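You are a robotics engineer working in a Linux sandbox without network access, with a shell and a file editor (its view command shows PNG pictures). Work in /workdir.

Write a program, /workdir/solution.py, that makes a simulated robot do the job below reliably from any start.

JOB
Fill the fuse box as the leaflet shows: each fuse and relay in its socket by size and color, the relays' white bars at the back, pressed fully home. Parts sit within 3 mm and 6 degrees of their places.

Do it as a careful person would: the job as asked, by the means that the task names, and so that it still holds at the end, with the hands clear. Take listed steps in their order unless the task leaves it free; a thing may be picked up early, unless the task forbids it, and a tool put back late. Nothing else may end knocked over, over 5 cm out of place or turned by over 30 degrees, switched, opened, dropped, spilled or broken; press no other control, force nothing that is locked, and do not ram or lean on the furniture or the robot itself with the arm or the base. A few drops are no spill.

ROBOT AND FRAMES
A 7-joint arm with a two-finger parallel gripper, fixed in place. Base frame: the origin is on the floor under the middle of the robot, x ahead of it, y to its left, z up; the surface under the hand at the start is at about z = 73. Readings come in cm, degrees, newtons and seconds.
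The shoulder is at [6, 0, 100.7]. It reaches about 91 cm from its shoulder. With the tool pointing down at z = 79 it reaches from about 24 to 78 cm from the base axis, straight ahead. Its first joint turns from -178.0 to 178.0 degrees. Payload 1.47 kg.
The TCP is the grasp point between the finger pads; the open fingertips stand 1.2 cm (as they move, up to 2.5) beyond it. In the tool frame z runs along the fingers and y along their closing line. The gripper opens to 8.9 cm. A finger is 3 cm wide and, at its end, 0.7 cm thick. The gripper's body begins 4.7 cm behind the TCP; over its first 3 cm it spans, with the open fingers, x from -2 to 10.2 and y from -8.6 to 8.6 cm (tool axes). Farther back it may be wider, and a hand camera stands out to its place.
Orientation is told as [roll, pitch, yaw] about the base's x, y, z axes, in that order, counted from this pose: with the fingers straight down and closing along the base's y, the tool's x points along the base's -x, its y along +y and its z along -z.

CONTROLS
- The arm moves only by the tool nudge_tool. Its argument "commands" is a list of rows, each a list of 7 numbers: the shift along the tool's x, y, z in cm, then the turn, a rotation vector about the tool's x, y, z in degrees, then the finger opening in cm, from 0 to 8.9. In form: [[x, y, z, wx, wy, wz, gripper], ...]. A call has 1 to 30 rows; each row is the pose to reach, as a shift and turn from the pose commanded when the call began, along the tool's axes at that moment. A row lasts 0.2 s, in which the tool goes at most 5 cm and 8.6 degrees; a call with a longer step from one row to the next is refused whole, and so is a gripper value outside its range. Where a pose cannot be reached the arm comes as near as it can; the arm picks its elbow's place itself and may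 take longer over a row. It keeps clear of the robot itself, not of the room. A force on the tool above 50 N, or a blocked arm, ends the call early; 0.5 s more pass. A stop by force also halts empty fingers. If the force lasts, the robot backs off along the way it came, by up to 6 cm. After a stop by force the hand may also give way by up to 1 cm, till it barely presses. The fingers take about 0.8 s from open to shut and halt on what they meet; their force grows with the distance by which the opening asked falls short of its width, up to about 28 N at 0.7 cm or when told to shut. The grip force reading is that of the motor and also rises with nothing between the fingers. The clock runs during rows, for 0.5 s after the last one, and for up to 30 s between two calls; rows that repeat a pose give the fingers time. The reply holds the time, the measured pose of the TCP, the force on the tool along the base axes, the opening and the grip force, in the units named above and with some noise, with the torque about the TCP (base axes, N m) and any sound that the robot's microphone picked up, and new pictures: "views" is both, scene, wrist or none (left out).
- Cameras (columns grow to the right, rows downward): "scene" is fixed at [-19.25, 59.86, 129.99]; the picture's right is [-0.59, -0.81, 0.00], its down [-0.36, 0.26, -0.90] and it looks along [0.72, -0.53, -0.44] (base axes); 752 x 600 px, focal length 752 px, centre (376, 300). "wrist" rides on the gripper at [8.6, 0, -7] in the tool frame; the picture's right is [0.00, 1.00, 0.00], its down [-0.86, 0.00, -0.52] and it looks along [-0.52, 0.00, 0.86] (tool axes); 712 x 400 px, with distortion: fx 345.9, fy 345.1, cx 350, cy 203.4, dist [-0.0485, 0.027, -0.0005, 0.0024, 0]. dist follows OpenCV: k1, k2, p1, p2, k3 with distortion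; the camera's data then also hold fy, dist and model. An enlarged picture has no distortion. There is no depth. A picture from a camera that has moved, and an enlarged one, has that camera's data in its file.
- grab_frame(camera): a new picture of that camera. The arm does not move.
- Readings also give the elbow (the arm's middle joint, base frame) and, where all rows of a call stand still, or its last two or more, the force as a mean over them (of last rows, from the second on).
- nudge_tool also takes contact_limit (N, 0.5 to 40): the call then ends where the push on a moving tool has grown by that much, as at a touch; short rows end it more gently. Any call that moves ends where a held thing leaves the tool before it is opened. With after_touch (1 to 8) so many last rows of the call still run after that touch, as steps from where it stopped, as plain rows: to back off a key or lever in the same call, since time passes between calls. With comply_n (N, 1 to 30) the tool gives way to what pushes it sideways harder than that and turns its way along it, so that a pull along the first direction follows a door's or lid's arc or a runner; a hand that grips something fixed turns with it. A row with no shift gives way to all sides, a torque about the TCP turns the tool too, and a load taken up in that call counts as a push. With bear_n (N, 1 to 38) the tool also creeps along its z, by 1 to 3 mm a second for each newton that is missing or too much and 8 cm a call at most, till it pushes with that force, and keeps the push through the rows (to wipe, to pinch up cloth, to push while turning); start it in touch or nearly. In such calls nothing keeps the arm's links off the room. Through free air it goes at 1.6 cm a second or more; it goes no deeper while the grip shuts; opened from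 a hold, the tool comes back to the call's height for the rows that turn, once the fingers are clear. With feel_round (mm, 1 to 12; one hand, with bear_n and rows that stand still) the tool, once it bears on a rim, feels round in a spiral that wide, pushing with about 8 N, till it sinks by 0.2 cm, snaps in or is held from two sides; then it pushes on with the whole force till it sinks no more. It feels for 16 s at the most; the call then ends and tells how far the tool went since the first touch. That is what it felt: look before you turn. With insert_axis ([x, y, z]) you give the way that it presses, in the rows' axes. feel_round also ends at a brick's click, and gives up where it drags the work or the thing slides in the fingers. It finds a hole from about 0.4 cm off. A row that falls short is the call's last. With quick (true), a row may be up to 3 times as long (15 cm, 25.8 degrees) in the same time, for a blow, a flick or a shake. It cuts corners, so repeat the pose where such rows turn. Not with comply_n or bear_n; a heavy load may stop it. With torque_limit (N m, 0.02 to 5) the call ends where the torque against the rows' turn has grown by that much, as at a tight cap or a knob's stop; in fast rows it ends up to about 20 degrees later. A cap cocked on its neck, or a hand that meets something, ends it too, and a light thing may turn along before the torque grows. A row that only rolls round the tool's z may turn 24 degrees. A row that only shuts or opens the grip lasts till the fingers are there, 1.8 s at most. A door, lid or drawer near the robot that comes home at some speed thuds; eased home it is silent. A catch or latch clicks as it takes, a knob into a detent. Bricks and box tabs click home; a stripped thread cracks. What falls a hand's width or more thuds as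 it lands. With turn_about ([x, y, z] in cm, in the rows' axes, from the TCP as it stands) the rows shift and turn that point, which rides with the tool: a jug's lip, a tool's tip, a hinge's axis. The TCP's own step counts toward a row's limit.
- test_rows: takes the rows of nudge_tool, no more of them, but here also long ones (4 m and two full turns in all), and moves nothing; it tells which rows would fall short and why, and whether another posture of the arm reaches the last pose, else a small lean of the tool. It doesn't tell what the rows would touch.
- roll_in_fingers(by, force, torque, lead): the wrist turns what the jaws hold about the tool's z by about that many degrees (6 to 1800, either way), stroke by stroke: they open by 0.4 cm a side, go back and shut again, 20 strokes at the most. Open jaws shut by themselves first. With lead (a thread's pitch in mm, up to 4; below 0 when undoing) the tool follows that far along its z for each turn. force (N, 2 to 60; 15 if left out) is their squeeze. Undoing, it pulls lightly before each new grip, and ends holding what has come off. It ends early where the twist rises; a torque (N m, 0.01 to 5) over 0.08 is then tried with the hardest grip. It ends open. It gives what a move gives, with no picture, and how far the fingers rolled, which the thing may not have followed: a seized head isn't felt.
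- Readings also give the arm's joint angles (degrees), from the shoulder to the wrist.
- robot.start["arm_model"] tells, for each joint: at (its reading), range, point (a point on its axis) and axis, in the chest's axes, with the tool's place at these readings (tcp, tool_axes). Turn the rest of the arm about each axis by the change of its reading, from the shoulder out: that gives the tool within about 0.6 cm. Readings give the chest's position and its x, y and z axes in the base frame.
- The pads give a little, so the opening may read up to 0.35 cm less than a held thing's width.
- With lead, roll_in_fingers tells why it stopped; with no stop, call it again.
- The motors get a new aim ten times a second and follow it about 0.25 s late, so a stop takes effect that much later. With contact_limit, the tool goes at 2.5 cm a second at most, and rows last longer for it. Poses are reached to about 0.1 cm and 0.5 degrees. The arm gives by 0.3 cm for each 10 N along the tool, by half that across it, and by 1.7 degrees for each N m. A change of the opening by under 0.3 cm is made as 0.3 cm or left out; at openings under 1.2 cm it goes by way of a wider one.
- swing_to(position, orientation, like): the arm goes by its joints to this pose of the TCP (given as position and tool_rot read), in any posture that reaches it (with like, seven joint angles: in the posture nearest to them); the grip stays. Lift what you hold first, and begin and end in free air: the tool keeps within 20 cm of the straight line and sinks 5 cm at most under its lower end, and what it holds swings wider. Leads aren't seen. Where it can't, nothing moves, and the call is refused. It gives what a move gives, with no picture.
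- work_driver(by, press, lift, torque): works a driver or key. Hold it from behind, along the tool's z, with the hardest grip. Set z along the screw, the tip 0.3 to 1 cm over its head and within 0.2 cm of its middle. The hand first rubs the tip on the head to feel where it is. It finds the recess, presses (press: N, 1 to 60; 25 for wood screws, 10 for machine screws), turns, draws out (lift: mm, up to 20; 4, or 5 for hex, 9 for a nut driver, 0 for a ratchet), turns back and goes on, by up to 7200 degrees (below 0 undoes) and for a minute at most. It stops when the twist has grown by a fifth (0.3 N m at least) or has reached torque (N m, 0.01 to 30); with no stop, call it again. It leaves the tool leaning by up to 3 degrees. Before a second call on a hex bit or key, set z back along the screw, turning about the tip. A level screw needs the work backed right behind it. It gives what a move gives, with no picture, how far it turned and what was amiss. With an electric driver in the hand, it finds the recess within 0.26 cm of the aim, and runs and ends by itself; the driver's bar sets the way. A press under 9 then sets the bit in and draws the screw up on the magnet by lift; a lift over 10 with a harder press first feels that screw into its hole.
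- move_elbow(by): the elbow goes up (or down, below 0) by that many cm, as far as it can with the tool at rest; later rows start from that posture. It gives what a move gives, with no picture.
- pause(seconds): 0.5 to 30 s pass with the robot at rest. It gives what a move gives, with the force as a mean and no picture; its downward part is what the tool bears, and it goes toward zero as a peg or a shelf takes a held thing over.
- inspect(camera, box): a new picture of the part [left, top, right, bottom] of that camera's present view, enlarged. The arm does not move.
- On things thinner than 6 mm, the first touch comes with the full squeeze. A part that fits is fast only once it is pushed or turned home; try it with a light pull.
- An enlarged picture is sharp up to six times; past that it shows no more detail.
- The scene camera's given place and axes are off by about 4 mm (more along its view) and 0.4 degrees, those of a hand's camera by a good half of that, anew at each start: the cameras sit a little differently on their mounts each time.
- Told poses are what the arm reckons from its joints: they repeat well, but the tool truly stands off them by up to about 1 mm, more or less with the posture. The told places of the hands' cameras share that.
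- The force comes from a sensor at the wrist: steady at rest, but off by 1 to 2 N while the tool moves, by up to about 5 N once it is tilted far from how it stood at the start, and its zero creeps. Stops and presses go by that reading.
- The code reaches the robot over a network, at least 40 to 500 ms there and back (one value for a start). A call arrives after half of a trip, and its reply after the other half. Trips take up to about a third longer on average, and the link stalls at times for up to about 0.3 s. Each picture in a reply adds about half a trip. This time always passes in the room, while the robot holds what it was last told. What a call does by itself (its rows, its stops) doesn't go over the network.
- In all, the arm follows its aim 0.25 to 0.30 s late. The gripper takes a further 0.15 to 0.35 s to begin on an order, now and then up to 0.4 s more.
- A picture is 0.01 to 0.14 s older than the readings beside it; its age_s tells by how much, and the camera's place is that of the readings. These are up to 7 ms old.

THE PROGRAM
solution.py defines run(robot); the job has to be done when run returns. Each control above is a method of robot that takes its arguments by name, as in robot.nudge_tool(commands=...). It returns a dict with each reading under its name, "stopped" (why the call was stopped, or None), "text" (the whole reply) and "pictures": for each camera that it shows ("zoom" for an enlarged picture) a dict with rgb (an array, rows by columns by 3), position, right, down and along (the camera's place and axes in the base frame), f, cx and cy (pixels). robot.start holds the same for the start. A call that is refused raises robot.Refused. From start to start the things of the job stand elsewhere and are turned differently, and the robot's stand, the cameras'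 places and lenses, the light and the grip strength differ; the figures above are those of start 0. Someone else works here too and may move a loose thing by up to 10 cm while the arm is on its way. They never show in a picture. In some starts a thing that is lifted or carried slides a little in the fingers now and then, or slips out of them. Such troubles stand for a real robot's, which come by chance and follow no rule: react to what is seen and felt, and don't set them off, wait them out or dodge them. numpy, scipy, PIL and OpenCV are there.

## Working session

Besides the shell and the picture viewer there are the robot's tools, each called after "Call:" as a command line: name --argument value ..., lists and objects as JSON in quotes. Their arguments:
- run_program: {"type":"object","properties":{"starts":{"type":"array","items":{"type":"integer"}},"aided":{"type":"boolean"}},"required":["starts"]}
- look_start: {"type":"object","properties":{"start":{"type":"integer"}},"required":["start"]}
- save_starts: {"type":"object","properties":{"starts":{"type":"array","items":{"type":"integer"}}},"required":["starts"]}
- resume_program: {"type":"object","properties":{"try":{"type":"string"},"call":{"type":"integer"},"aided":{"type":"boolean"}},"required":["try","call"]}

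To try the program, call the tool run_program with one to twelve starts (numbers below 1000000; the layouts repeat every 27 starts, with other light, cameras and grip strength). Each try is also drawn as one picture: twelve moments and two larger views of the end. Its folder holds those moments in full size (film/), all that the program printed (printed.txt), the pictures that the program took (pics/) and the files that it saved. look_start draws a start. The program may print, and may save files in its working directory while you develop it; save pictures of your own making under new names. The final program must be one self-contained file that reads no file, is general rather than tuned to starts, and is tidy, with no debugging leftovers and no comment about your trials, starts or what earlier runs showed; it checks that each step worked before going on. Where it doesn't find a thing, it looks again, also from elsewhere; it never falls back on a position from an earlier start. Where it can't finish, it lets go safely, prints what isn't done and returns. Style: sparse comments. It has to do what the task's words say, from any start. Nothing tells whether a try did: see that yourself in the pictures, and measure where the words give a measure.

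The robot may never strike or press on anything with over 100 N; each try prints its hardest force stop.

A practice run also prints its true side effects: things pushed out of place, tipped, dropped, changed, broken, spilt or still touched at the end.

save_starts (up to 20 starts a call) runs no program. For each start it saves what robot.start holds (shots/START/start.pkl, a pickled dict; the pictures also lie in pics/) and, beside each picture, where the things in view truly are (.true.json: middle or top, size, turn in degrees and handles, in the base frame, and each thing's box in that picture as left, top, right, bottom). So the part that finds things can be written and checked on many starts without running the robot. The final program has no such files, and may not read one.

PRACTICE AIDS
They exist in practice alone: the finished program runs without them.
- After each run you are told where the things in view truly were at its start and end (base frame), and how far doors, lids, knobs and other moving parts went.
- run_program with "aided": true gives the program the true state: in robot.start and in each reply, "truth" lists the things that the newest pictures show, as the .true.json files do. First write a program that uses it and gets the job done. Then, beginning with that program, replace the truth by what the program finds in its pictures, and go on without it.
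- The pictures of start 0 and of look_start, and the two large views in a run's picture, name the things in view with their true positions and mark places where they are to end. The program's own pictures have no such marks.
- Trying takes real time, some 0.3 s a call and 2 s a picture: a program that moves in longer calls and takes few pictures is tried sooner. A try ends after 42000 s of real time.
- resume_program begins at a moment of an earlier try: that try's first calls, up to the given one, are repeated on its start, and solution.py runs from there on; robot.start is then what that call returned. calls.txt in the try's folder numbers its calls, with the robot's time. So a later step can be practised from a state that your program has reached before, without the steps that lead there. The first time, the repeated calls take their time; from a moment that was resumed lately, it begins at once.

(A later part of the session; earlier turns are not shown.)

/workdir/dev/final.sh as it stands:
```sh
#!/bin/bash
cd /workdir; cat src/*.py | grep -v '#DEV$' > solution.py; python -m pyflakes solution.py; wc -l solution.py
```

```bash
cd /workdir && cat src/e_fit.py src/g_plan.py | grep -v '#DEV$'
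```

```text
# ---------------------------------------------------------------- fitting shapes to pictures

def contour(view, outline, blockers):
    """The points of an outline that show as edges, and their stretches."""
    sight = view.eye - outline[:, 0]
    rim = outline[((outline[:, 2] * sight).sum(1) > 0) != ((outline[:, 3] * sight).sum(1) > 0)]
    rim = rim[~hidden(view.eye, rim[:, 0], blockers)]
    return rim[:, 0], rim[:, 1]


def match_edges(view, points, stretches, reach):
    """The picture's edge near each point: its direction from there, distance, strength and length."""
    sight = unit(points - view.eye)
    across = np.cross(sight, stretches)
    length, across = norm(across), unit(across)
    step = max(0.7 * np.median(view.depth(points)) / view.f[0], 0.012)
    steps = np.arange(-np.ceil(reach / step) - 3, np.ceil(reach / step) + 4) * step
    line = points[:, None] + steps[:, None] * across[:, None]
    colours = np.mean([view.sample(line + t * stretches[:, None]) for t in np.linspace(-0.4, 0.4, 5)], 0)
    slope = norm(ndimage.gaussian_filter1d(np.log(colours + 40), 1.2, axis=1, order=1, mode="nearest"))
    a, b, c = slope[:, :-2], slope[:, 1:-1], slope[:, 2:]
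    offsets = steps[1:-1] + step * np.clip(0.5 * (a - c) / np.minimum(a - 2 * b + c, -1e-9), -1, 1)
    strength = b ** 2 / (b ** 2 + 0.013 ** 2) * ((b >= a) & (b >= c))
    best = np.arange(len(points)), (strength * np.exp(-(offsets / reach) ** 2)).argmax(1)
    return across, offsets[best], strength[best], length


def fit_outline(views, outline, cores, T, blockers, reaches, slack=(1.0, 20.0)):
    """Moves a shape onto the pictures' edges. Gives its pose, the share of its contour that is
    found, and the contour's length. The slack, in cm and degrees, holds it near where it began.
    Each view may be shifted a little, since the arm's error varies with its posture."""
    start, pivot, shifts = T, cores[0][0][:3, 3], np.zeros((len(views), 3))
    spread = np.r_[np.ones(3) * slack[0], np.ones(3) * np.radians(slack[1]), np.full(shifts.size, 0.04)]
    hold = np.diag(0.02 / spread) ** 2
    for count, reach in enumerate([*reaches, reaches[-1]]):
        middle, rows = apply(T, pivot), []
        for view, shift, own in zip(views, shifts, np.eye(len(views))):
            seen = shifted(T, shift)
            points, stretches = contour(view, carried(seen, outline), placed(seen, cores) + blockers + view.fingers)
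            points, stretches = points[view.shows(points, 5)], stretches[view.shows(points, 5)]
            if len(points):
                across, *match = match_edges(view, points, stretches, reach)
                rows.append((np.c_[across, np.cross(points - middle, across), np.kron(own, across)], *match))
        if not rows:
            return T, 0.0, 0.0
        J, offsets, strength, length = map(np.concatenate, zip(*rows))
        weights = length * strength * np.exp(-(offsets / reach / 0.8) ** 2)
        if count == len(reaches):
            return shifted(T, shifts.mean(0)), weights.sum() / length.sum(), length.sum()
        turned = Rotation.from_matrix(T[:3, :3] @ start[:3, :3].T).as_rotvec()
        moved = np.r_[middle - apply(start, pivot), turned, shifts.ravel()]
        step = np.linalg.solve(J.T * weights @ J + hold, J.T @ (weights * offsets) - hold @ moved)
        R = Rotation.from_rotvec(step[3:6]).as_matrix()
        T, shifts = pose(R, middle + step[:3] - R @ middle) @ T, shifts + step[6:].reshape(-1, 3)


@dataclass(eq=False)
class Part:
    kind: Kind
    T: np.ndarray
    share: float = 0.0
    length: float = 0.0
    colour: str = None

    @property
    def middle(self):
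        return apply(self.T, self.kind.middle)

    @property
    def solids(self):
        return placed(self.T, self.kind.solids)

    @property
    def evidence(self):
        upside_down = self.T[2, 2] < -0.8
        return (self.share - 0.35 - 0.15 * upside_down) * self.length


CLEAR = 0.78  # the share of its contour at which a fit is beyond doubt
ROUGH, FINE = (0.35, 0.3, 0.25, 0.2, 0.15, 0.1, 0.08, 0.06), (0.15, 0.1, 0.08, 0.06, 0.06)


def fit_part(views, kind, T, blockers, reaches=ROUGH, slack=(1.0, 20.0)):
    return Part(kind, *fit_outline(views, kind.outline, kind.cores, T, blockers, reaches, slack))


def edge_maps(view, centre, scale):
    """The picture's edges, laid on a level plane and sorted into twelve directions."""
    image = blur(np.log(view.sample(sheet(pose(position=centre), (7, 7), 3 * scale)) + 40), 0.9)
    gx, gy = np.gradient(image, axis=(0, 1))
    tensor = ((gx + 1j * gy) ** 2).sum(-1)
    strength, maps = np.abs(tensor) / (np.abs(tensor) + 0.025 ** 2), []
    for k in range(12):
        aligned = strength * np.maximum(-np.cos(np.angle(tensor) - k * np.pi / 6), 0) ** 3
        maps.append(blur(cv2.dilate(aligned.astype(np.float32), np.ones((3, 3))), 1.5)[::3, ::3])
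    return np.array(maps)


def rests(kind, leaning=False):
    """The turns that put one of a part's faces down or, for a leaning part, any side of it."""
    if leaning:
        sides = [turn(Y, tilt) @ turn(Z, roll) for tilt in range(18, 180, 18)
                 for roll in np.arange(0, 179, 180 / round(10 * np.sin(np.radians(tilt))))]
    else:
        sides = [np.eye(3), turn(X, 90), turn(Y, 90), turn(X, 180)] + [turn(X, -90), turn(Y, -90)] * kind.keyed
    return (turn(Z, np.arange(0, 360, 15 if leaning else 10))[:, None] @ sides).reshape(-1, 3, 3)


def resting(kind, R, spot, sunk=False):
    """The pose of a part that rests on a spot, turned by R; a sunk one has its blades in a hole."""
    lowest = (corners([kind.body] if sunk else kind.solids) @ R[2]).min()
    return pose(R, spot - (R @ kind.middle) * (1, 1, 0) - Z * lowest)


def likely_poses(views, centre, guesses, blockers, count):
    """Slides each guessed kind and pose over the pictures, and gives those that match best."""
    scale, reach = 10, 18
    windows = [sliding_window_view(edge_maps(view, centre, scale) - 0.35, (2 * reach + 1,) * 2, (1, 2))
               for view in views]
    found = []
    for kind, T in guesses:
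        shape, solids = carried(T, kind.outline), placed(T, kind.cores[:1])
        solids += near(apply(T, -Z * kind.pin / 2), blockers, -0.3) if T[2, 2] > 0.99 else []
        scores = 0
        for view, window in zip(views, windows):
            points, stretches = contour(view, shape, solids)
            a, b = (view.eye + (p - view.eye) * (centre[2] - view.eye[2]) / (p - view.eye)[:, 2:]
                    for p in (points, points + stretches))
            k = np.round(np.arctan2((b - a)[:, 1], (b - a)[:, 0]) * 12 / np.pi).astype(int) % 12
            i, j = np.clip(np.round((a - centre + 7)[:, :2] * scale - reach), 0, window.shape[1] - 1).T.astype(int)
            scores = scores + np.tensordot(norm(b - a).astype(np.float32), window[k, i, j], 1)
        score, offset = summit(scores)
        found.append((score, kind, shifted(T, (*offset / scale, 0))))
    return [item[1:] for item in sorted(found, key=lambda item: -item[0])[:count]]


def top_views(views, part):
    return [view for view in views if unit(view.eye - part.middle) @ part.T[:3, 2] > 0.25]


def bar_seen(views, part):
    """In how many of the views a relay's bar is lighter than the top beside it."""
    (bar, half), count = part.kind.prints[0], 0
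    points = apply(part.T @ bar, grid((0, -0.42), np.linspace(-0.8, 0.8, 15) * half[1], [0])).reshape(2, -1, 3)
    for view in top_views(views, part) * part.kind.keyed:
        on, beside = np.log(view.sample(points).mean(-1) + 40)
        count += np.interp(np.percentile(on, 15) - np.percentile(beside, 85), (0.01, 0.07), (0, 1))
    return count


def best_turned(views, part, blockers):
    """The best of the poses in which the part's body would look the same."""
    size, fits = np.array(part.kind.size), [part]
    for R in Rotation.create_group("O").as_matrix():
        if np.abs(np.abs(R) @ size - size).max() < 0.45:
            T = part.T @ pose(R, part.kind.middle - R @ part.kind.middle)
            fits.append(fit_part(views, part.kind, T, blockers, (0.25, *FINE)))
    return max(fits, key=lambda fit: fit.evidence + 1.5 * bar_seen(views, fit))


def best_slid(views, held, tool, fit):
    """A held part's pose after a slide between the pads, if that suits the views better than the fit."""
    def merit(other):
        return other.share - 0.1 * norm(other.middle - apply(tool, held.middle)) - angle_between(other.T, T) / 300

    T, steps = tool @ held.T, np.linspace(-0.6, 0.6, 7)
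    slides = [tool @ pose(turn(Y, angle), held.middle + (x, 0, z)) @ shifted(held.T, -held.middle)
              for x, z, angle in grid(steps, steps + 0.2, range(-18, 19, 6))]
    likely = sorted((fit_part(views, held.kind, slide, [], (0.12,), (0.1, 2)) for slide in slides), key=merit)
    fits = [fit_part(views, held.kind, other.T, [], FINE, (0.1, 2)) for other in likely[-12:]]
    best = max(fits + [fit_part(views, held.kind, T, [], ROUGH, (0.3, 6))], key=merit)
    return best if merit(best) > fit.share + 0.08 else fit


def recognise(views, centre, kinds, levels, blockers, leaning=False):
    """The part that the views show near the centre, resting at one of the levels."""
    guesses = []
    for kind, (z, holed) in itertools.product(kinds, levels):
        for R in rests(kind, leaning):
            for sunk in range(1 + (holed and R[2, 2] > 0.8)):
                guesses.append((kind, resting(kind, R, np.r_[centre[:2], z], sunk)))
    likely = likely_poses(views, centre, guesses, blockers, 48 if leaning else 16)
    return max((fit_part(views, kind, T, blockers) for kind, T in likely), key=lambda fit: fit.evidence)


def colour_of(views, part, white, blockers):
    """Goes mostly by the upper faces and by the darker ones, which have the least glare."""
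    shades, weights = [], []
    for view, axis, side in itertools.product(views, np.eye(3), (-1, 1)):
        local = grid(*[[side] if a else np.linspace(-0.75, 0.75, 5) for a in axis])
        points = apply(part.T, part.kind.middle + part.kind.body[1] * local[(np.abs(local) == 0.75).any(1)])
        points = points[view.shows(points) & ~hidden(view.eye, points, blockers + view.fingers)]
        normal = part.T[:3, :3] @ axis * side
        if len(points) > 5 and unit(view.eye - part.middle) @ normal > 0.25:
            shades.append(np.median(view.sample(points[None])[0], 0) / white)
            weights.append(np.exp(3 * normal[2] - 5.5 * shades[-1].min()))
    if not shades:
        return None
    shade = np.average(shades, 0, weights)
    if np.ptp(shade) < 0.19:
        colour = "black" if np.mean(shades, 1).min() < 0.48 else "grey"
    else:
        colour = min(HUES, key=lambda name: abs((hue(shade) - HUES[name] + 180) % 360 - 180))
    return colour if any((s.kind, s.colour) == (part.kind, colour) for s in SOCKETS) else None


def squared(held):
    """A part's pose in the tool's frame, once the pads have centred it and turned it flat."""
    R = held.T[:3, :3]
    axis = np.abs(R[1]).argmax()
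    twist = Rotation.from_rotvec(np.cross(R[:, axis] * np.sign(R[1, axis]), Y)).as_matrix()
    middle = held.kind.gripped_at(axis)
    return pose(twist @ R, apply(held.T, middle) * (1, 0, 1) - twist @ R @ middle)


# ---------------------------------------------------------------- choosing a grasp

RELEASE = 0.55  # how far the fingers open to let go
STROKE = 20  # how far the hand tilts to lever a part out


@dataclass
class Plan:
    """A way to take a part and bring it to a goal."""
    cost: float
    part: Part
    goal: np.ndarray
    grasp: np.ndarray  # the tool's pose in the part's frame
    width: float
    opening: float
    skew: float


@lru_cache(maxsize=None)
def grasps(kind, axis):
    """The grasps that close along one of a part's axes: their width, poses and weakness."""
    closing, half = np.eye(3)[axis], kind.body[1] - 0.1
    width, middle = kind.size[axis] + kind.pin * closing[2], kind.gripped_at(axis)
    face = grid(*[[0] if c else np.linspace(-0.95, 0.95, 20) for c in closing]) * half
    offsets = grid(np.arange(-2.1, 2.2, 0.3), [0], np.arange(-0.9, 2.0, 0.07))
    base, poses, weakness = np.c_[np.roll(closing, -1), closing, np.roll(closing, 1)], [], []
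    for angle, flip in itertools.product(range(0, 360, 5), (0, 180)):
        R = turn(closing, angle) @ base @ turn(Z, flip)
        x, _, z = (face @ R).T
        pad = (np.abs(x - offsets[:, :1]) < 1.5) & (z < offsets[:, 2:])
        share, area = pad.mean(1), pad.mean(1) * 4 * half.prod() / half[axis]
        aside = norm((pad @ face)[:, :2]) / np.maximum(pad.sum(1), 1)
        firm = share > 0.6 if axis == 2 else area > 0.35
        poses.append(pose(R, middle + (offsets[firm] - Z * fingertip(width)) @ R.T))
        weakness.append((2 / np.sqrt(area + 1e-6) + aside + 0.1 * np.abs(offsets[:, 0]) + 2 * closing[2])[firm])
    return width, np.concatenate(poses), np.concatenate(weakness)


def hand_solids(width, opening):
    return finger_solids(opening) + finger_solids(width)[:2] + PALM


def lean(T):
    """The tool's angle from pointing straight down."""
    return np.degrees(np.arccos(np.clip(-T[..., 2, 2], -1, 1)))


def way_up(T):
    """The steepest direction in which the fingers slide along what is between them."""
    return unit(Z - T[..., :3, 1] * T[..., 2:3, 1])


def crowding(poses, solids, obstacles, steepest):
    """A cost for the hand's nearness to things, infinite where it would touch them."""
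    costs, upright = np.full(len(poses), np.inf), lean(poses) < steepest
    if upright.any():
        gaps = clearance(poses[upright], solids, near(poses[0, :3, 3], obstacles, 30), 0.6)
        costs[upright] = np.where(gaps > 0.12, 0.15 / np.maximum(gaps, 0.12), np.inf)
    return costs


def plan_transfer(chain, part, goals, obstacles, failed, skews=(0,), margin=0):
    """The best grasp that suits both the part as it lies and one of the goals, or None.
    It shuns the tool's failed poses, and keeps a margin from the things round the part.
    A skewed grasp meets the part askew by so many degrees and turns it as the fingers shut."""
    plans, kind, around = [], part.kind, obstacles[:1] + grown(obstacles[1:], margin)
    for axis, skew in itertools.product(np.flatnonzero(np.abs(part.T[2, :3]) < 0.7), skews):
        width, G, weakness = grasps(kind, axis)
        R = turn(part.T[2, :3], skew)
        across = (corners(kind.solids) - kind.middle) @ R[:, axis]
        centred = kind.middle + R[:, axis] * (across.max() + across.min()) / 2
        G = pose(R, centred - R @ kind.gripped_at(axis)) @ G
        openings = np.ptp(across) + np.array([1.2, 0.6])
        taking = np.array([crowding(part.T @ G, hand_solids(width, o), around, 72) for o in openings])
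        taking += [[0], [0.5]] + weakness + lean(part.T @ G) / 60 + bool(skew) * (2 + abs(skew) / 10)
        usable = np.isfinite(taking.min(0))
        G, openings, taking = G[usable], openings[taking.argmin(0)[usable]], taking.min(0)[usable]
        for goal in goals:
            if abs(goal[2, axis]) < 0.1 and (not skew or goal[2, :3] @ part.T[2, :3] > 0.8):
                tools = goal @ G
                costs = taking + crowding(tools, hand_solids(width, width + RELEASE), obstacles, 62) + lean(tools) / 25
                order = np.argsort(costs)[:np.isfinite(costs).sum()]
                firsts = np.unique(G[order, :3, :3].reshape(-1, 9), axis=0, return_index=True)[1]
                plans += [Plan(costs[i], part, goal, G[i], width, openings[i], skew) for i in order[firsts]]
    if not plans:
        return None
    tools = np.array([(part.T @ plan.grasp, plan.goal @ plan.grasp) for plan in plans])
    strain = chain.strain(np.array([tools, shifted(tools, way_up(tools) * [[4], [6]])])).max(0).sum(1)
    for T in failed:
        strain += ((angle_between(tools, T) < 20) & (norm(tools[..., :3, 3] - T[:3, 3]) < 2)) @ (4, 0.5)
    for rise in (1, 2, 4):
        raised = shifted(tools[:, 0], rise * way_up(tools[:, 0]))
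        for opening in {plan.opening for plan in plans}:
            these = np.flatnonzero([plan.opening == opening for plan in plans])
            strain[these[clearance(raised[these], hand_solids(opening, opening), around) < 0.1]] = np.inf
    for plan, extra in zip(plans, strain):
        plan.cost += extra
    best = min(plans, key=lambda plan: plan.cost)
    return best if np.isfinite(best.cost) else None


def plan_drag(chain, part, obstacles):
    """A pose for the shut fingertips on a hemmed-in part, and the slide that gives it most room."""
    heights = corners(part.solids)[:, 2]
    walls = [s for s in near(part.middle, obstacles, 15) if corners([s])[:, 2].max() > heights.min() + 0.3]
    lengths = np.arange(1, 7, 0.5)
    slides = (turn(Z, np.arange(0, 360, 15)) @ X)[:, None] * lengths[:, None]
    gaps = clearance(shifted(part.T, slides.reshape(-1, 3)), part.kind.solids, walls, 2.5).reshape(-1, len(lengths))
    merit = gaps + 6 * np.minimum(np.minimum.accumulate(gaps, 1), 0) - 0.15 * lengths
    merit -= 0.3 * np.maximum(norm((part.middle + slides)[..., :2]) - 82, 0)
    top = np.r_[part.middle[:2], corners(part.solids[:1])[:, 2].max()]
    tools = np.array([pose(turn(Z, yaw) @ turn(Y, 180 + tilt), top) @ pose(position=(aside, 0, -fingertip(0)))
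                      for yaw in range(0, 360, 15) for tilt, aside in ((0, 0), (0, -1), (0, 1), (25, 1.5), (55, 1.5))])
    strain = chain.strain(np.array([tools, shifted(tools, 4 * way_up(tools))])).max(0)
    strain += 0.5 * norm((tools[:, :3, 3] - top)[:, :2]) + lean(tools) / 15
    for slide in slides.reshape(-1, 3)[np.argsort(-merit.ravel())[:60]]:
        costs = strain + sum(crowding(shifted(tools, by), hand_solids(0, 0), obstacles, 90)
                             for by in np.linspace(0, slide, 5))
        if np.isfinite(costs.min()):
            return tools[costs.argmin()], slide
    raise Trouble("the fingers find no room at the part")


def plan_pry(chain, part, tray, obstacles, failed):
    """An upright grasp with the fingertips on the tray, its width, and the side to tilt it to."""
    options, middle = [], apply(tray[0], Z * tray[1][2])
    foot = flat_pose(*part.middle[:2], middle[2] + 0.05, yaw_of(part.T))
    for yaw, side in itertools.product((90, 270, 0, 180), (-1, 1)):
        across = yaw % 180 == 0
        width = part.kind.size[across]
        tips = foot @ pose(turn(Z, yaw) @ turn(Y, 180) @ turn(X, (0, side * STROKE)), np.outer((0, 0.8), Z))
        tools = tips @ pose(position=-Z * fingertip(width))
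        cost = crowding(shifted(tools, 0.3 * Z), hand_solids(width, width + 0.6), obstacles, 90) + chain.strain(tools)
        tried = sum(abs(T[:3, 1] @ tools[0, :3, 1]) > 0.9 and lean(T) < 5 for T in failed)
        inward = side * tools[0, :3, 1] @ (middle - part.middle)
        options.append((cost.sum() + 4 * across + 6 * tried - 0.3 * inward, tools[0], width, side))
    cost, *best = min(options, key=lambda option: option[0])
    if not np.isfinite(cost):
        raise Trouble("the fingers find no room at the part")
    return best
```

```bash
cd /workdir && dev/final.sh; python dev/lint.py; grep -n -E "DEV|log\(|keep\(|open\(|truth|pickle" solution.py | grep -v "np.log" | head; rm -rf dev/src_v4; cp -r src dev/src_v4; cp solution.py dev/final_v4.py; md5sum solution.py; df -h /workdir | tail -1
```

```text
1790 solution.py
unused ['_', '__str__', 'run']
undefined []
long []
34f8261da15102e1fc32eef473d421d5  solution.py
/dev/vda        252G  3.5G   78G   5% /
python3.13: No module named pyflakes
```

Call:
run_program --starts '[119,126,132,133,108,109,114,116,117,121,123,125]' --aided false

```text
start 119: the program ran to its end; ended at 2896 s after 1420 calls; force stops 1, the hardest at 50 N; side effects: none; picture: runs/027_start119/film.png
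truly, at the start (base frame, cm): black large relay middle [43.4, -24.7, 74.4], turned 111.0 degrees; grey large relay middle [63.5, -34.3, 75.5], turned 90.0 degrees; grey large relay middle [55.9, 29.2, 75.5], turned -176.0 degrees; black large relay middle [68.6, 13.5, 74.9], turned 92.0 degrees; blue small relay middle [85.0, -18.7, 73.8], turned -80.0 degrees; black small relay middle [50.1, 31.7, 75.5], turned 94.0 degrees; blue small relay middle [85.3, -24.7, 73.8], turned -161.0 degrees; black small relay middle [72.1, 20.5, 73.8], turned -127.0 degrees; pink cartridge fuse middle [79.2, -21.7, 73.6], turned 177.0 degrees; green cartridge fuse middle [75.0, 31.9, 73.6], turned 137.0 degrees; red cartridge fuse middle [51.1, 41.0, 73.6], turned 77.0 degrees; pink cartridge fuse middle [55.4, 35.0, 75.3], turned 94.0 degrees; yellow cartridge fuse middle [61.6, 13.3, 74.1], turned -73.0 degrees; green cartridge fuse middle [56.3, 23.4, 75.3], turned -86.0 degrees; orange maxi fuse middle [57.9, -31.4, 75.3], turned -90.0 degrees; yellow maxi fuse middle [65.7, -15.1, 73.7], turned -72.0 degrees
truly, at the end (base frame, cm): black large relay middle [70.7, 7.8, 78.0], turned 180.0 degrees; grey large relay middle [70.7, 2.6, 78.0], turned 180.0 degrees; grey large relay middle [70.7, -2.6, 78.0], turned 180.0 degrees; black large relay middle [70.7, -7.8, 78.0], turned 180.0 degrees; blue small relay middle [66.5, 7.8, 78.0], turned -179.0 degrees; black small relay middle [66.5, 2.6, 78.0], turned -180.0 degrees; blue small relay middle [66.5, -2.6, 78.0], turned 180.0 degrees; black small relay middle [66.5, -7.8, 78.0], turned -180.0 degrees; pink cartridge fuse middle [62.7, -1.7, 77.8], turned -179.0 degrees; green cartridge fuse middle [62.7, -8.5,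 77.8], turned -180.0 degrees; red cartridge fuse middle [62.7, 1.7, 77.8], turned 180.0 degrees; pink cartridge fuse middle [62.7, 8.5, 77.8], turned 180.0 degrees; yellow cartridge fuse middle [62.7, -5.1, 77.8], turned 180.0 degrees; green cartridge fuse middle [62.7, 5.1, 77.7], turned 0.0 degrees; orange maxi fuse middle [58.5, 8.5, 77.7], turned 180.0 degrees; yellow maxi fuse middle [58.5, 5.1, 77.7], turned 180.0 degrees
maxi fuse 4 (green): the part was wedged in its tray
maxi fuse 4 (green): the part slipped out of the fingers
Every socket is filled.

start 126: the program ran to its end; ended at 2367 s after 1265 calls; force stops 4, the hardest at 59 N; side effects: none; picture: runs/027_start126/film.png
truly, at the start (base frame, cm): black large relay middle [62.1, -42.0, 75.5], turned -179.0 degrees; grey large relay middle [67.7, -39.0, 75.5], turned 91.0 degrees; grey large relay middle [68.5, 28.5, 75.5], turned 180.0 degrees; black large relay middle [90.0, 17.7, 74.4], turned -95.0 degrees; blue small relay middle [76.4, -17.7, 73.8], turned 42.0 degrees; black small relay middle [60.5, 28.2, 75.6], turned 0.0 degrees; blue small relay middle [82.3, -31.3, 73.8], turned 157.0 degrees; black small relay middle [83.0, 30.7, 73.8], turned -111.0 degrees; pink cartridge fuse middle [84.6, -17.0, 73.6], turned -48.0 degrees; green cartridge fuse middle [80.6, 36.5, 73.6], turned 111.0 degrees; red cartridge fuse middle [49.0, 25.1, 73.6], turned 111.0 degrees; pink cartridge fuse middle [65.6, 47.1, 73.6], turned 79.0 degrees; yellow cartridge fuse middle [56.6, 14.2, 73.6], turned 132.0 degrees; green cartridge fuse middle [68.5, 22.7, 75.3], turned -90.0 degrees; orange maxi fuse middle [62.1, -36.2, 75.3], turned -89.0 degrees; yellow maxi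 fuse middle [66.6, -20.3, 73.4], turned -179.0 degrees
truly, at the end (base frame, cm): black large relay middle [75.7, 7.8, 78.0], turned 180.0 degrees; grey large relay middle [75.7, -2.6, 78.0], turned 180.0 degrees; grey large relay middle [75.7, 2.6, 78.0], turned 180.0 degrees; black large relay middle [75.7, -7.8, 78.0], turned 180.0 degrees; blue small relay middle [71.5, -2.6, 78.0], turned 180.0 degrees; black small relay middle [71.5, 2.6, 78.0], turned 179.0 degrees; blue small relay middle [71.5, 7.8, 78.0], turned 180.0 degrees; black small relay middle [71.5, -7.8, 78.0], turned 180.0 degrees; pink cartridge fuse middle [67.7, 8.5, 77.8], turned 0.0 degrees; green cartridge fuse middle [67.7, -8.5, 77.8], turned -180.0 degrees; red cartridge fuse middle [67.7, 1.7, 77.8], turned -179.0 degrees; pink cartridge fuse middle [67.7, -1.7, 77.8], turned 180.0 degrees; yellow cartridge fuse middle [67.7, -5.1, 77.8], turned 179.0 degrees; green cartridge fuse middle [67.7, 5.1, 77.8], turned 0.0 degrees; orange maxi fuse middle [63.5, 8.5, 77.7], turned 180.0 degrees; yellow maxi fuse middle [63.5, -8.5, 77.7], turned 180.0 degrees
small relay 2 (black): the part was wedged in its tray
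Every socket is filled.

start 132: the program did not end by itself; ended at 111 s after 80 calls; force stops 0; side effects: none; picture: runs/027_start132/film.png
truly, at the start (base frame, cm): black large relay middle [45.7, -41.9, 74.4], turned -124.0 degrees; grey large relay middle [74.1, -47.1, 74.4], turned -92.0 degrees; grey large relay middle [63.5, 28.5, 75.5], turned 180.0 degrees; black large relay middle [78.7, 25.6, 74.4], turned -144.0 degrees; blue small relay middle [70.8, -20.2, 73.8], turned -110.0 degrees; black small relay middle [46.8, 20.9, 73.8], turned -166.0 degrees; blue small relay middle [74.8, -36.0, 73.8], turned 15.0 degrees; black small relay middle [77.0, 33.3, 73.8], turned 146.0 degrees; pink cartridge fuse middle [80.8, -29.0, 73.6], turned 76.0 degrees; green cartridge fuse middle [69.1, 34.3, 75.3], turned 90.0 degrees; red cartridge fuse middle [49.1, 37.7, 73.6], turned -167.0 degrees; pink cartridge fuse middle [63.5, 34.3, 75.3], turned 90.0 degrees; yellow cartridge fuse middle [57.9, 19.8, 75.3], turned -90.0 degrees; green cartridge fuse middle [65.5, 15.8, 73.6], turned -54.0 degrees; orange maxi fuse middle [50.6, -34.7, 75.4], turned 86.0 degrees; yellow maxi fuse middle [58.6, -21.9, 75.3], turned -94.0 degrees
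truly, at the end (base frame, cm): black large relay middle [45.7, -41.9, 74.4], turned -124.0 degrees; grey large relay middle [74.1, -47.1, 74.4], turned -92.0 degrees; grey large relay middle [63.5, 28.5, 75.5], turned 180.0 degrees; black large relay middle [78.7, 25.6, 74.4], turned -144.0 degrees; blue small relay middle [70.8, -20.2, 73.8], turned -110.0 degrees; black small relay middle [46.8, 20.9, 73.8], turned -166.0 degrees; blue small relay middle [74.8, -36.0, 73.8], turned 15.0 degrees; black small relay middle [77.0, 33.3, 73.8], turned 146.0 degrees; pink cartridge fuse middle [80.8, -29.0, 73.6], turned 76.0 degrees; green cartridge fuse middle [69.1, 34.3, 75.3], turned 90.0 degrees; red cartridge fuse middle [49.1, 37.7, 73.6], turned -167.0 degrees; pink cartridge fuse middle [63.5, 34.3, 75.3], turned 90.0 degrees; yellow cartridge fuse middle [57.9, 19.8, 75.3], turned -90.0 degrees; green cartridge fuse middle [65.5, 15.8, 73.6], turned -54.0 degrees; orange maxi fuse middle [50.6, -34.7, 75.4], turned 86.0 degrees; yellow maxi fuse middle [58.6, -21.9, 75.3], turned -94.0 degrees

start 133: the program ran to its end; ended at 1882 s after 1036 calls; force stops 3, the hardest at 50 N; side effects: none; picture: runs/027_start133/film.png
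truly, at the start (base frame, cm): black large relay middle [39.5, -22.9, 74.4], turned -77.0 degrees; grey large relay middle [58.6, -36.1, 74.4], turned 91.0 degrees; grey large relay middle [66.7, 32.2, 75.5], turned 174.0 degrees; black large relay middle [71.6, 25.9, 75.5], turned 174.0 degrees; blue small relay middle [64.1, -17.7, 75.5], turned 180.0 degrees; black small relay middle [61.4, 35.7, 75.5], turned 84.0 degrees; blue small relay middle [64.1, -29.3, 75.5], turned -90.0 degrees; black small relay middle [72.2, 31.6, 75.5], turned 84.0 degrees; pink cartridge fuse middle [77.6, -22.1, 73.6], turned -15.0 degrees; green cartridge fuse middle [72.8, 48.5, 73.6], turned 31.0 degrees; red cartridge fuse middle [53.7, 34.4, 73.6], turned 165.0 degrees; pink cartridge fuse middle [58.4, 48.5, 73.6], turned 150.0 degrees; yellow cartridge fuse middle [56.1, 29.1, 73.6], turned 51.0 degrees; green cartridge fuse middle [66.0, 26.5, 75.3], turned -96.0 degrees; orange maxi fuse middle [52.9, -26.4, 75.3], turned -90.0 degrees; yellow maxi fuse middle [58.5, -17.7, 75.3], turned -90.0 degrees
truly, at the end (base frame, cm): black large relay middle [65.7, -2.8, 78.0], turned -180.0 degrees; grey large relay middle [65.7, 2.4, 78.0], turned 180.0 degrees; grey large relay middle [65.7, 7.6, 78.0], turned 180.0 degrees; black large relay middle [65.7, 12.8, 78.0], turned 180.0 degrees; blue small relay middle [61.5, 12.8, 78.0], turned -179.0 degrees; black small relay middle [61.5, 7.6, 78.0], turned 180.0 degrees; blue small relay middle [61.5, 2.4, 78.0], turned 179.0 degrees; black small relay middle [61.5, -2.8, 78.0], turned 180.0 degrees; pink cartridge fuse middle [57.7, 13.5, 77.8], turned 0.0 degrees; green cartridge fuse middle [57.7, -3.5, 77.8],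 turned 179.0 degrees; red cartridge fuse middle [57.7, 6.7, 77.8], turned 180.0 degrees; pink cartridge fuse middle [57.7, 3.3, 77.8], turned -180.0 degrees; yellow cartridge fuse middle [57.7, -0.1, 77.8], turned -179.0 degrees; green cartridge fuse middle [57.7, 10.1, 77.8], turned 0.0 degrees; orange maxi fuse middle [53.5, 13.5, 77.7], turned 180.0 degrees; yellow maxi fuse middle [53.5, 10.1, 77.7], turned 180.0 degrees
Every socket is filled.

start 108: the program ran to its end; ended at 2537 s after 1377 calls; force stops 2, the hardest at 50 N; side effects: none; picture: runs/027_start108/film.png
truly, at the start (base frame, cm): black large relay middle [48.9, -42.5, 74.4], turned 113.0 degrees; grey large relay middle [58.5, -34.3, 75.5], turned 90.0 degrees; grey large relay middle [58.5, 28.5, 75.5], turned 180.0 degrees; black large relay middle [64.1, 22.7, 75.5], turned 180.0 degrees; blue small relay middle [71.8, -21.5, 73.8], turned -83.0 degrees; black small relay middle [41.8, 31.8, 73.8], turned -17.0 degrees; blue small relay middle [79.3, -37.1, 73.8], turned 56.0 degrees; black small relay middle [64.1, 28.5, 75.5], turned 90.0 degrees; pink cartridge fuse middle [78.6, -25.1, 73.6], turned 94.0 degrees; green cartridge fuse middle [68.4, 40.5, 73.6], turned 155.0 degrees; red cartridge fuse middle [55.1, 45.6, 73.6], turned 69.0 degrees; pink cartridge fuse middle [63.6, 42.2, 73.6], turned 50.0 degrees; yellow cartridge fuse middle [39.0, 4.9, 73.6], turned 91.0 degrees; green cartridge fuse middle [62.6, 15.7, 73.6], turned -74.0 degrees; orange maxi fuse middle [48.3, -30.7, 73.4], turned 165.0 degrees; yellow maxi fuse middle [58.5, -22.7, 75.3], turned -90.0 degrees
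truly, at the end (base frame, cm): black large relay middle [65.7, -7.8, 78.0], turned 180.0 degrees; grey large relay middle [65.7, -2.6, 78.0], turned -180.0 degrees; grey large relay middle [65.7, 2.6, 78.0], turned 180.0 degrees; black large relay middle [65.7, 7.8, 78.0], turned 179.0 degrees; blue small relay middle [61.5, -2.6, 78.0], turned 180.0 degrees; black small relay middle [61.5, -7.8, 78.0], turned -180.0 degrees; blue small relay middle [61.5, 7.8, 78.0], turned -179.0 degrees; black small relay middle [61.5, 2.6, 78.0], turned -179.0 degrees; pink cartridge fuse middle [57.7, -1.7, 77.8], turned -179.0 degrees; green cartridge fuse middle [57.7, 5.1, 77.8], turned -180.0 degrees; red cartridge fuse middle [57.7, 1.7, 77.7], turned 178.0 degrees; pink cartridge fuse middle [57.7, 8.5, 77.8], turned 0.0 degrees; yellow cartridge fuse middle [57.7, -5.1, 77.8], turned 180.0 degrees; green cartridge fuse middle [57.7, -8.5, 77.7], turned 180.0 degrees; orange maxi fuse middle [53.5, -5.1, 77.7], turned 180.0 degrees; yellow maxi fuse middle [53.5, 5.1, 77.7], turned 180.0 degrees
small relay 1 (blue): the part is no longer where it was
cartridge fuse 5 (yellow): the part slipped out of the fingers
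maxi fuse 5 (orange): the part slipped out of the fingers
Every socket is filled.

start 109: the program ran to its end; ended at 1804 s after 1065 calls; force stops 1, the hardest at 50 N; side effects: none; picture: runs/027_start109/film.png
truly, at the start (base frame, cm): black large relay middle [44.9, -37.3, 74.4], turned -169.0 degrees; grey large relay middle [67.5, -43.0, 74.4], turned 140.0 degrees; grey large relay middle [63.5, 28.5, 75.5], turned 180.0 degrees; black large relay middle [73.8, 15.8, 74.4], turned -174.0 degrees; blue small relay middle [69.1, -22.7, 75.5], turned 180.0 degrees; black small relay middle [57.9, 31.4, 75.5], turned 90.0 degrees; blue small relay middle [69.1, -34.3, 75.5], turned -90.0 degrees; black small relay middle [86.1, 25.0, 73.8], turned 61.0 degrees; pink cartridge fuse middle [75.1, -27.7, 73.6], turned -33.0 degrees; green cartridge fuse middle [82.5, 31.7, 73.6], turned -146.0 degrees; red cartridge fuse middle [57.9, 37.2, 75.3], turned -90.0 degrees; pink cartridge fuse middle [63.5, 34.3, 75.3], turned 90.0 degrees; yellow cartridge fuse middle [43.7, 17.8, 73.6], turned 84.0 degrees; green cartridge fuse middle [51.8, 4.5, 73.6], turned -40.0 degrees; orange maxi fuse middle [46.8, -30.8, 73.4], turned -77.0 degrees; yellow maxi fuse middle [63.5, -22.7, 75.3], turned -90.0 degrees
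truly, at the end (base frame, cm): black large relay middle [70.7, 7.8, 78.0], turned -180.0 degrees; grey large relay middle [70.7, -2.6, 78.0], turned -180.0 degrees; grey large relay middle [70.7, 2.6, 78.0], turned 180.0 degrees; black large relay middle [70.7, -7.8, 78.0], turned 180.0 degrees; blue small relay middle [66.5, 7.8, 78.0], turned -179.0 degrees; black small relay middle [66.5, 2.6, 78.0], turned -180.0 degrees; blue small relay middle [66.5, -2.6, 78.0], turned -179.0 degrees; black small relay middle [66.5, -7.8, 78.0], turned -179.0 degrees; pink cartridge fuse middle [62.7, -1.7, 77.8], turned 179.0 degrees; green cartridge fuse middle [62.7, -8.5, 77.8], turned 180.0 degrees; red cartridge fuse middle [62.7, 1.7, 77.8], turned 180.0 degrees; pink cartridge fuse middle [62.7, 8.5, 77.8], turned 180.0 degrees; yellow cartridge fuse middle [62.7, -5.1, 77.8], turned -180.0 degrees; green cartridge fuse middle [62.7, 5.1, 77.8], turned -180.0 degrees; orange maxi fuse middle [58.5, -5.1, 77.7], turned 180.0 degrees; yellow maxi fuse middle [58.5, 5.1, 77.7], turned 180.0 degrees
Every socket is filled.

start 114: the program ran to its end; ended at 4430 s after 2209 calls; force stops 3, the hardest at 53 N; side effects: none; picture: runs/027_start114/film.png
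truly, at the start (base frame, cm): black large relay middle [44.9, -38.6, 74.4], turned 51.0 degrees; grey large relay middle [54.3, -39.2, 74.4], turned 171.0 degrees; grey large relay middle [58.5, 33.5, 75.5], turned -180.0 degrees; black large relay middle [64.1, 27.7, 75.5], turned -180.0 degrees; blue small relay middle [77.5, -19.3, 73.8], turned 126.0 degrees; black small relay middle [40.0, 20.7, 73.8], turned -66.0 degrees; blue small relay middle [72.5, -36.1, 73.8], turned -139.0 degrees; black small relay middle [64.1, 33.5, 75.5], turned 90.0 degrees; pink cartridge fuse middle [64.0, -29.5, 75.3], turned 4.0 degrees; green cartridge fuse middle [70.5, 43.9, 73.6], turned 146.0 degrees; red cartridge fuse middle [45.9, 36.0, 73.6], turned -50.0 degrees; pink cartridge fuse middle [58.5, 39.3, 75.3], turned 90.0 degrees; yellow cartridge fuse middle [55.4, 17.6, 74.1], turned -97.0 degrees; green cartridge fuse middle [58.7, 21.3, 73.6], turned -105.0 degrees; orange maxi fuse middle [44.6, -30.6, 73.4], turned -40.0 degrees; yellow maxi fuse middle [59.7, -10.8, 73.4], turned 73.0 degrees
truly, at the end (base frame, cm): black large relay middle [65.7, -2.8, 78.0], turned -180.0 degrees; grey large relay middle [65.7, 2.4, 78.0], turned -180.0 degrees; grey large relay middle [65.7, 7.6, 78.0], turned 180.0 degrees; black large relay middle [65.7, 12.8, 78.0], turned -180.0 degrees; blue small relay middle [61.5, 2.4, 78.0], turned 179.0 degrees; black small relay middle [61.5, -2.8, 78.0], turned -180.0 degrees; blue small relay middle [61.5, 12.8, 78.0], turned 179.0 degrees; black small relay middle [61.5, 7.6, 78.0], turned -180.0 degrees; pink cartridge fuse middle [57.7, 3.3, 77.8], turned 1.0 degrees; green cartridge fuse middle [57.7, 10.1, 77.8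], turned -180.0 degrees; red cartridge fuse middle [57.7, 6.7, 77.8], turned 179.0 degrees; pink cartridge fuse middle [57.7, 13.5, 77.8], turned 0.0 degrees; yellow cartridge fuse middle [57.7, -0.1, 77.8], turned 180.0 degrees; green cartridge fuse middle [57.7, -3.5, 77.8], turned 178.0 degrees; orange maxi fuse middle [53.5, 13.5, 77.7], turned 0.0 degrees; yellow maxi fuse middle [53.5, -3.5, 77.7], turned 180.0 degrees
small relay 1 (blue): no clear way leads there
small relay 3 (blue): no clear way leads there
cartridge fuse 5 (yellow): the fingers did not close on the part
cartridge fuse 5 (yellow): the fingers did not close on the part
maxi fuse 6 (yellow): the fingers did not close on the part
Every socket is filled.

start 116: the program ran to its end; ended at 1990 s after 1199 calls; force stops 2, the hardest at 50 N; side effects: none; picture: runs/027_start116/film.png
truly, at the start (base frame, cm): black large relay middle [47.9, -43.8, 74.4], turned 6.0 degrees; grey large relay middle [62.2, -43.6, 74.4], turned -60.0 degrees; grey large relay middle [58.5, 28.5, 75.5], turned 180.0 degrees; black large relay middle [75.6, 22.2, 74.4], turned -29.0 degrees; blue small relay middle [64.1, -22.7, 75.5], turned 180.0 degrees; black small relay middle [40.4, 25.8, 73.8], turned 122.0 degrees; blue small relay middle [64.1, -34.3, 75.5], turned -90.0 degrees; black small relay middle [69.8, 28.1, 73.8], turned -10.0 degrees; pink cartridge fuse middle [77.4, -30.2, 73.6], turned 113.0 degrees; green cartridge fuse middle [64.1, 34.3, 75.3], turned 90.0 degrees; red cartridge fuse middle [42.5, 34.5, 73.6], turned 7.0 degrees; pink cartridge fuse middle [58.5, 34.3, 75.3], turned 90.0 degrees; yellow cartridge fuse middle [39.2, 5.4, 73.6], turned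 -146.0 degrees; green cartridge fuse middle [62.2, 15.7, 73.6], turned 17.0 degrees; orange maxi fuse middle [35.4, -24.5, 73.4], turned 42.0 degrees; yellow maxi fuse middle [58.5, -22.7, 75.3], turned -90.0 degrees
truly, at the end (base frame, cm): black large relay middle [65.7, -7.8, 78.0], turned 179.0 degrees; grey large relay middle [65.7, -2.6, 78.0], turned -180.0 degrees; grey large relay middle [65.7, 2.6, 78.0], turned 180.0 degrees; black large relay middle [65.7, 7.8, 78.0], turned -180.0 degrees; blue small relay middle [61.5, -2.6, 78.0], turned 180.0 degrees; black small relay middle [61.5, -7.8, 78.0], turned -179.0 degrees; blue small relay middle [61.5, 7.8, 78.0], turned -180.0 degrees; black small relay middle [61.5, 2.6, 78.0], turned -180.0 degrees; pink cartridge fuse middle [57.7, -1.7, 77.8], turned 180.0 degrees; green cartridge fuse middle [57.7, 5.1, 77.8], turned 180.0 degrees; red cartridge fuse middle [57.7, 1.7, 77.8], turned 180.0 degrees; pink cartridge fuse middle [57.7, 8.5, 77.8], turned 180.0 degrees; yellow cartridge fuse middle [57.7, -5.1, 77.8], turned -178.0 degrees; green cartridge fuse middle [57.7, -8.5, 77.7], turned 180.0 degrees; orange maxi fuse middle [53.5, -5.1, 77.7], turned 180.0 degrees; yellow maxi fuse middle [53.5, 5.1, 77.7], turned 180.0 degrees
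small relay 2 (black): the part is no longer where it was
cartridge fuse 3 (red): the hand met something on its way down
Every socket is filled.

start 117: the program ran to its end; ended at 2371 s after 1207 calls; force stops 2, the hardest at 50 N; side effects: none; picture: runs/027_start117/film.png
truly, at the start (base frame, cm): black large relay middle [49.8, -49.8, 74.4], turned 75.0 degrees; grey large relay middle [58.5, -39.3, 75.5], turned 90.0 degrees; grey large relay middle [58.5, 23.5, 75.5], turned 180.0 degrees; black large relay middle [64.1, 17.7, 75.5], turned 180.0 degrees; blue small relay middle [64.1, -27.7, 75.5], turned 180.0 degrees; black small relay middle [43.7, 29.5, 73.8], turned 79.0 degrees; blue small relay middle [58.6, -48.8, 73.8], turned -161.0 degrees; black small relay middle [75.3, 27.4, 73.8], turned -86.0 degrees; pink cartridge fuse middle [72.6, -30.3, 73.6], turned -37.0 degrees; green cartridge fuse middle [58.6, 42.7, 73.6], turned 79.0 degrees; red cartridge fuse middle [39.9, 34.7, 73.6], turned 50.0 degrees; pink cartridge fuse middle [58.5, 29.3, 75.3], turned 90.0 degrees; yellow cartridge fuse middle [45.9, -1.3, 73.6], turned -92.0 degrees; green cartridge fuse middle [58.5, 17.7, 75.3], turned -90.0 degrees; orange maxi fuse middle [47.4, -37.1, 73.4], turned 49.0 degrees; yellow maxi fuse middle [58.5, -27.7, 75.3], turned -90.0 degrees
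truly, at the end (base frame, cm): black large relay middle [65.7, -12.8, 78.0], turned 179.0 degrees; grey large relay middle [65.7, -7.6, 78.0], turned -180.0 degrees; grey large relay middle [65.7, -2.4, 78.0], turned 180.0 degrees; black large relay middle [65.7, 2.8, 78.0], turned 180.0 degrees; blue small relay middle [61.5, 2.8, 78.0], turned 180.0 degrees; black small relay middle [61.5, -12.8, 78.0], turned -180.0 degrees; blue small relay middle [61.5, -7.6, 78.0], turned -179.0 degrees; black small relay middle [61.5, -2.4, 78.0], turned -180.0 degrees; pink cartridge fuse middle [57.7, -6.7, 77.8], turned 180.0 degrees; green cartridge fuse middle [57.7, -13.5, 77.8], turned 180.0 degrees; red cartridge fuse middle [57.7, -3.3, 77.8], turned -180.0 degrees; pink cartridge fuse middle [57.7, 3.5, 77.8], turned -180.0 degrees; yellow cartridge fuse middle [57.7, -10.1, 77.8], turned 180.0 degrees; green cartridge fuse middle [57.7, 0.1, 77.8], turned 0.0 degrees; orange maxi fuse middle [53.5, -10.1, 77.7], turned 180.0 degrees; yellow maxi fuse middle [53.5, 0.1, 77.7], turned 180.0 degrees
small relay 3 (blue): the part did not go home
cartridge fuse 6 (green): the part is no longer where it was
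Every socket is filled.

start 121: the program ran to its end; ended at 2192 s after 1229 calls; force stops 3, the hardest at 50 N; side effects: none; picture: runs/027_start121/film.png
truly, at the start (base frame, cm): black large relay middle [46.0, -32.9, 74.4], turned -45.0 degrees; grey large relay middle [68.5, -34.3, 75.5], turned 90.0 degrees; grey large relay middle [68.5, 28.5, 75.5], turned 180.0 degrees; black large relay middle [83.8, 18.9, 74.4], turned -91.0 degrees; blue small relay middle [81.5, -25.1, 73.8], turned -19.0 degrees; black small relay middle [62.9, 31.4, 75.5], turned 90.0 degrees; blue small relay middle [68.6, -44.9, 73.8], turned -164.0 degrees; black small relay middle [82.6, 28.9, 73.8], turned 160.0 degrees; pink cartridge fuse middle [80.3, -34.1, 73.6], turned -89.0 degrees; green cartridge fuse middle [80.6, 39.3, 73.6], turned 83.0 degrees; red cartridge fuse middle [54.9, 42.4, 73.6], turned 40.0 degrees; pink cartridge fuse middle [69.0, 45.0, 73.6], turned 63.0 degrees; yellow cartridge fuse middle [66.2, 16.5, 73.6], turned 53.0 degrees; green cartridge fuse middle [68.5, 22.7, 75.3], turned -90.0 degrees; orange maxi fuse middle [49.5, -19.1, 73.4], turned -60.0 degrees; yellow maxi fuse middle [68.5, -22.7, 75.3], turned -90.0 degrees
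truly, at the end (base frame, cm): black large relay middle [75.7, 7.8, 78.0], turned -180.0 degrees; grey large relay middle [75.7, -2.6, 78.0], turned 179.0 degrees; grey large relay middle [75.7, 2.6, 78.0], turned -180.0 degrees; black large relay middle [75.7, -7.8, 78.0], turned 180.0 degrees; blue small relay middle [71.5, -2.6, 78.0], turned 180.0 degrees; black small relay middle [71.5, 2.6, 78.0], turned -179.0 degrees; blue small relay middle [71.5, 7.8, 78.0], turned -180.0 degrees; black small relay middle [71.5, -7.8, 78.0], turned -180.0 degrees; pink cartridge fuse middle [67.7, 8.5, 77.8], turned 0.0 degrees; green cartridge fuse middle [67.7, -8.5, 77.8], turned -179.0 degrees; red cartridge fuse middle [67.7, 1.7, 77.8], turned -179.0 degrees; pink cartridge fuse middle [67.7, -1.7, 77.8], turned 180.0 degrees; yellow cartridge fuse middle [67.7, -5.1, 77.8], turned 180.0 degrees; green cartridge fuse middle [67.7, 5.1, 77.8], turned 0.0 degrees; orange maxi fuse middle [63.5, -5.1, 77.7], turned 180.0 degrees; yellow maxi fuse middle [63.5, 5.1, 77.7], turned 180.0 degrees
small relay 1 (blue): the part is no longer where it was
small relay 4 (black): the part slipped out of the fingers
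Every socket is filled.

start 123: the program ran to its end; ended at 2040 s after 1003 calls; force stops 4, the hardest at 50 N; side effects: none; picture: runs/027_start123/film.png
truly, at the start (base frame, cm): black large relay middle [40.7, -39.9, 74.4], turned -67.0 degrees; grey large relay middle [50.7, -47.4, 74.4], turned 30.0 degrees; grey large relay middle [58.5, 23.5, 75.5], turned 180.0 degrees; black large relay middle [64.1, 17.7, 75.5], turned 180.0 degrees; blue small relay middle [72.0, -29.5, 73.8], turned -82.0 degrees; black small relay middle [52.9, 26.4, 75.5], turned 90.0 degrees; blue small relay middle [56.9, -48.4, 73.8], turned -88.0 degrees; black small relay middle [73.3, 26.2, 73.8], turned 94.0 degrees; pink cartridge fuse middle [77.3, -36.2, 73.6], turned 77.0 degrees; green cartridge fuse middle [79.3, 26.0, 73.6], turned -9.0 degrees; red cartridge fuse middle [49.9, 41.2, 73.6], turned 26.0 degrees; pink cartridge fuse middle [66.4, 43.5, 73.6], turned -78.0 degrees; yellow cartridge fuse middle [45.2, 12.0, 73.6], turned -56.0 degrees; green cartridge fuse middle [58.5, 17.7, 75.3], turned -90.0 degrees; orange maxi fuse middle [40.1, -31.8, 73.4], turned 83.0 degrees; yellow maxi fuse middle [58.5, -27.7, 75.3], turned -90.0 degrees
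truly, at the end (base frame, cm): black large relay middle [65.7, -12.8, 78.0], turned 180.0 degrees; grey large relay middle [65.7, -7.6, 78.0], turned -180.0 degrees; grey large relay middle [65.7, -2.4, 78.0], turned 180.0 degrees; black large relay middle [65.7, 2.8, 78.0], turned -180.0 degrees; blue small relay middle [61.5, -7.6, 78.0], turned 180.0 degrees; black small relay middle [61.5, -2.4, 78.0], turned 180.0 degrees; blue small relay middle [61.5, 2.8, 78.0], turned 180.0 degrees; black small relay middle [61.5, -12.8, 77.9], turned 180.0 degrees; pink cartridge fuse middle [57.7, -6.7, 77.7], turned 180.0 degrees; green cartridge fuse middle [57.7, -13.5, 77.8], turned 180.0 degrees; red cartridge fuse middle [57.7, -3.3, 77.8], turned 180.0 degrees; pink cartridge fuse middle [57.7, 3.5, 77.8], turned 0.0 degrees; yellow cartridge fuse middle [57.7, -10.1, 77.8], turned -180.0 degrees; green cartridge fuse middle [57.7, 0.1, 77.7], turned 0.0 degrees; orange maxi fuse middle [53.5, -10.1, 77.7], turned 180.0 degrees; yellow maxi fuse middle [53.5, 0.1, 77.7], turned 180.0 degrees
Every socket is filled.

start 125: the program ran to its end; ended at 3113 s after 1613 calls; force stops 1, the hardest at 50 N; side effects: none; picture: runs/027_start125/film.png
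truly, at the start (base frame, cm): black large relay middle [63.8, -49.8, 74.4], turned -157.0 degrees; grey large relay middle [58.5, -39.3, 75.5], turned 90.0 degrees; grey large relay middle [66.5, 22.2, 75.5], turned -173.0 degrees; black large relay middle [72.8, 17.1, 75.5], turned -173.0 degrees; blue small relay middle [73.9, -16.2, 73.8], turned 177.0 degrees; black small relay middle [49.5, 18.6, 73.8], turned 130.0 degrees; blue small relay middle [76.2, -41.7, 73.8], turned 85.0 degrees; black small relay middle [72.1, 22.8, 75.5], turned 97.0 degrees; pink cartridge fuse middle [73.0, -28.8, 73.6], turned -161.0 degrees; green cartridge fuse middle [68.2, 41.4, 73.6], turned -55.0 degrees; red cartridge fuse middle [43.4, 24.6, 73.6], turned 180.0 degrees; pink cartridge fuse middle [44.1, 37.0, 73.6], turned -104.0 degrees; yellow cartridge fuse middle [39.3, 2.8, 73.6], turned -9.0 degrees; green cartridge fuse middle [67.2, 16.4, 75.3], turned -83.0 degrees; orange maxi fuse middle [52.9, -36.4, 75.3], turned -90.0 degrees; yellow maxi fuse middle [61.8, -20.4, 73.4], turned 89.0 degrees
truly, at the end (base frame, cm): black large relay middle [65.7, -12.8, 78.0], turned -180.0 degrees; grey large relay middle [65.7, -7.6, 78.0], turned -180.0 degrees; grey large relay middle [65.7, -2.4, 78.0], turned 180.0 degrees; black large relay middle [65.7, 2.8, 78.0], turned -180.0 degrees; blue small relay middle [61.5, -7.6, 78.0], turned -180.0 degrees; black small relay middle [61.5, -12.8, 78.0], turned -180.0 degrees; blue small relay middle [61.5, 2.8, 78.0], turned -179.0 degrees; black small relay middle [61.5, -2.4, 78.0], turned -180.0 degrees; pink cartridge fuse middle [57.7, -6.7, 77.8], turned 179.0 degrees; green cartridge fuse middle [57.7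, -13.5, 77.8], turned 179.0 degrees; red cartridge fuse middle [57.7, -3.3, 77.8], turned 180.0 degrees; pink cartridge fuse middle [57.7, 3.5, 77.8], turned 0.0 degrees; yellow cartridge fuse middle [57.7, -10.1, 77.7], turned 180.0 degrees; green cartridge fuse middle [57.7, 0.1, 77.8], turned 0.0 degrees; orange maxi fuse middle [53.5, -10.1, 77.7], turned 0.0 degrees; yellow maxi fuse middle [53.5, -13.5, 77.7], turned 0.0 degrees
small relay 4 (black): the part slipped out of the fingers
maxi fuse 2 (yellow): the part slipped out of the fingers
maxi fuse 2 (yellow): the part could not be turned the right way
maxi fuse 2 (yellow): the part slipped out of the fingers
Every socket is filled.
```

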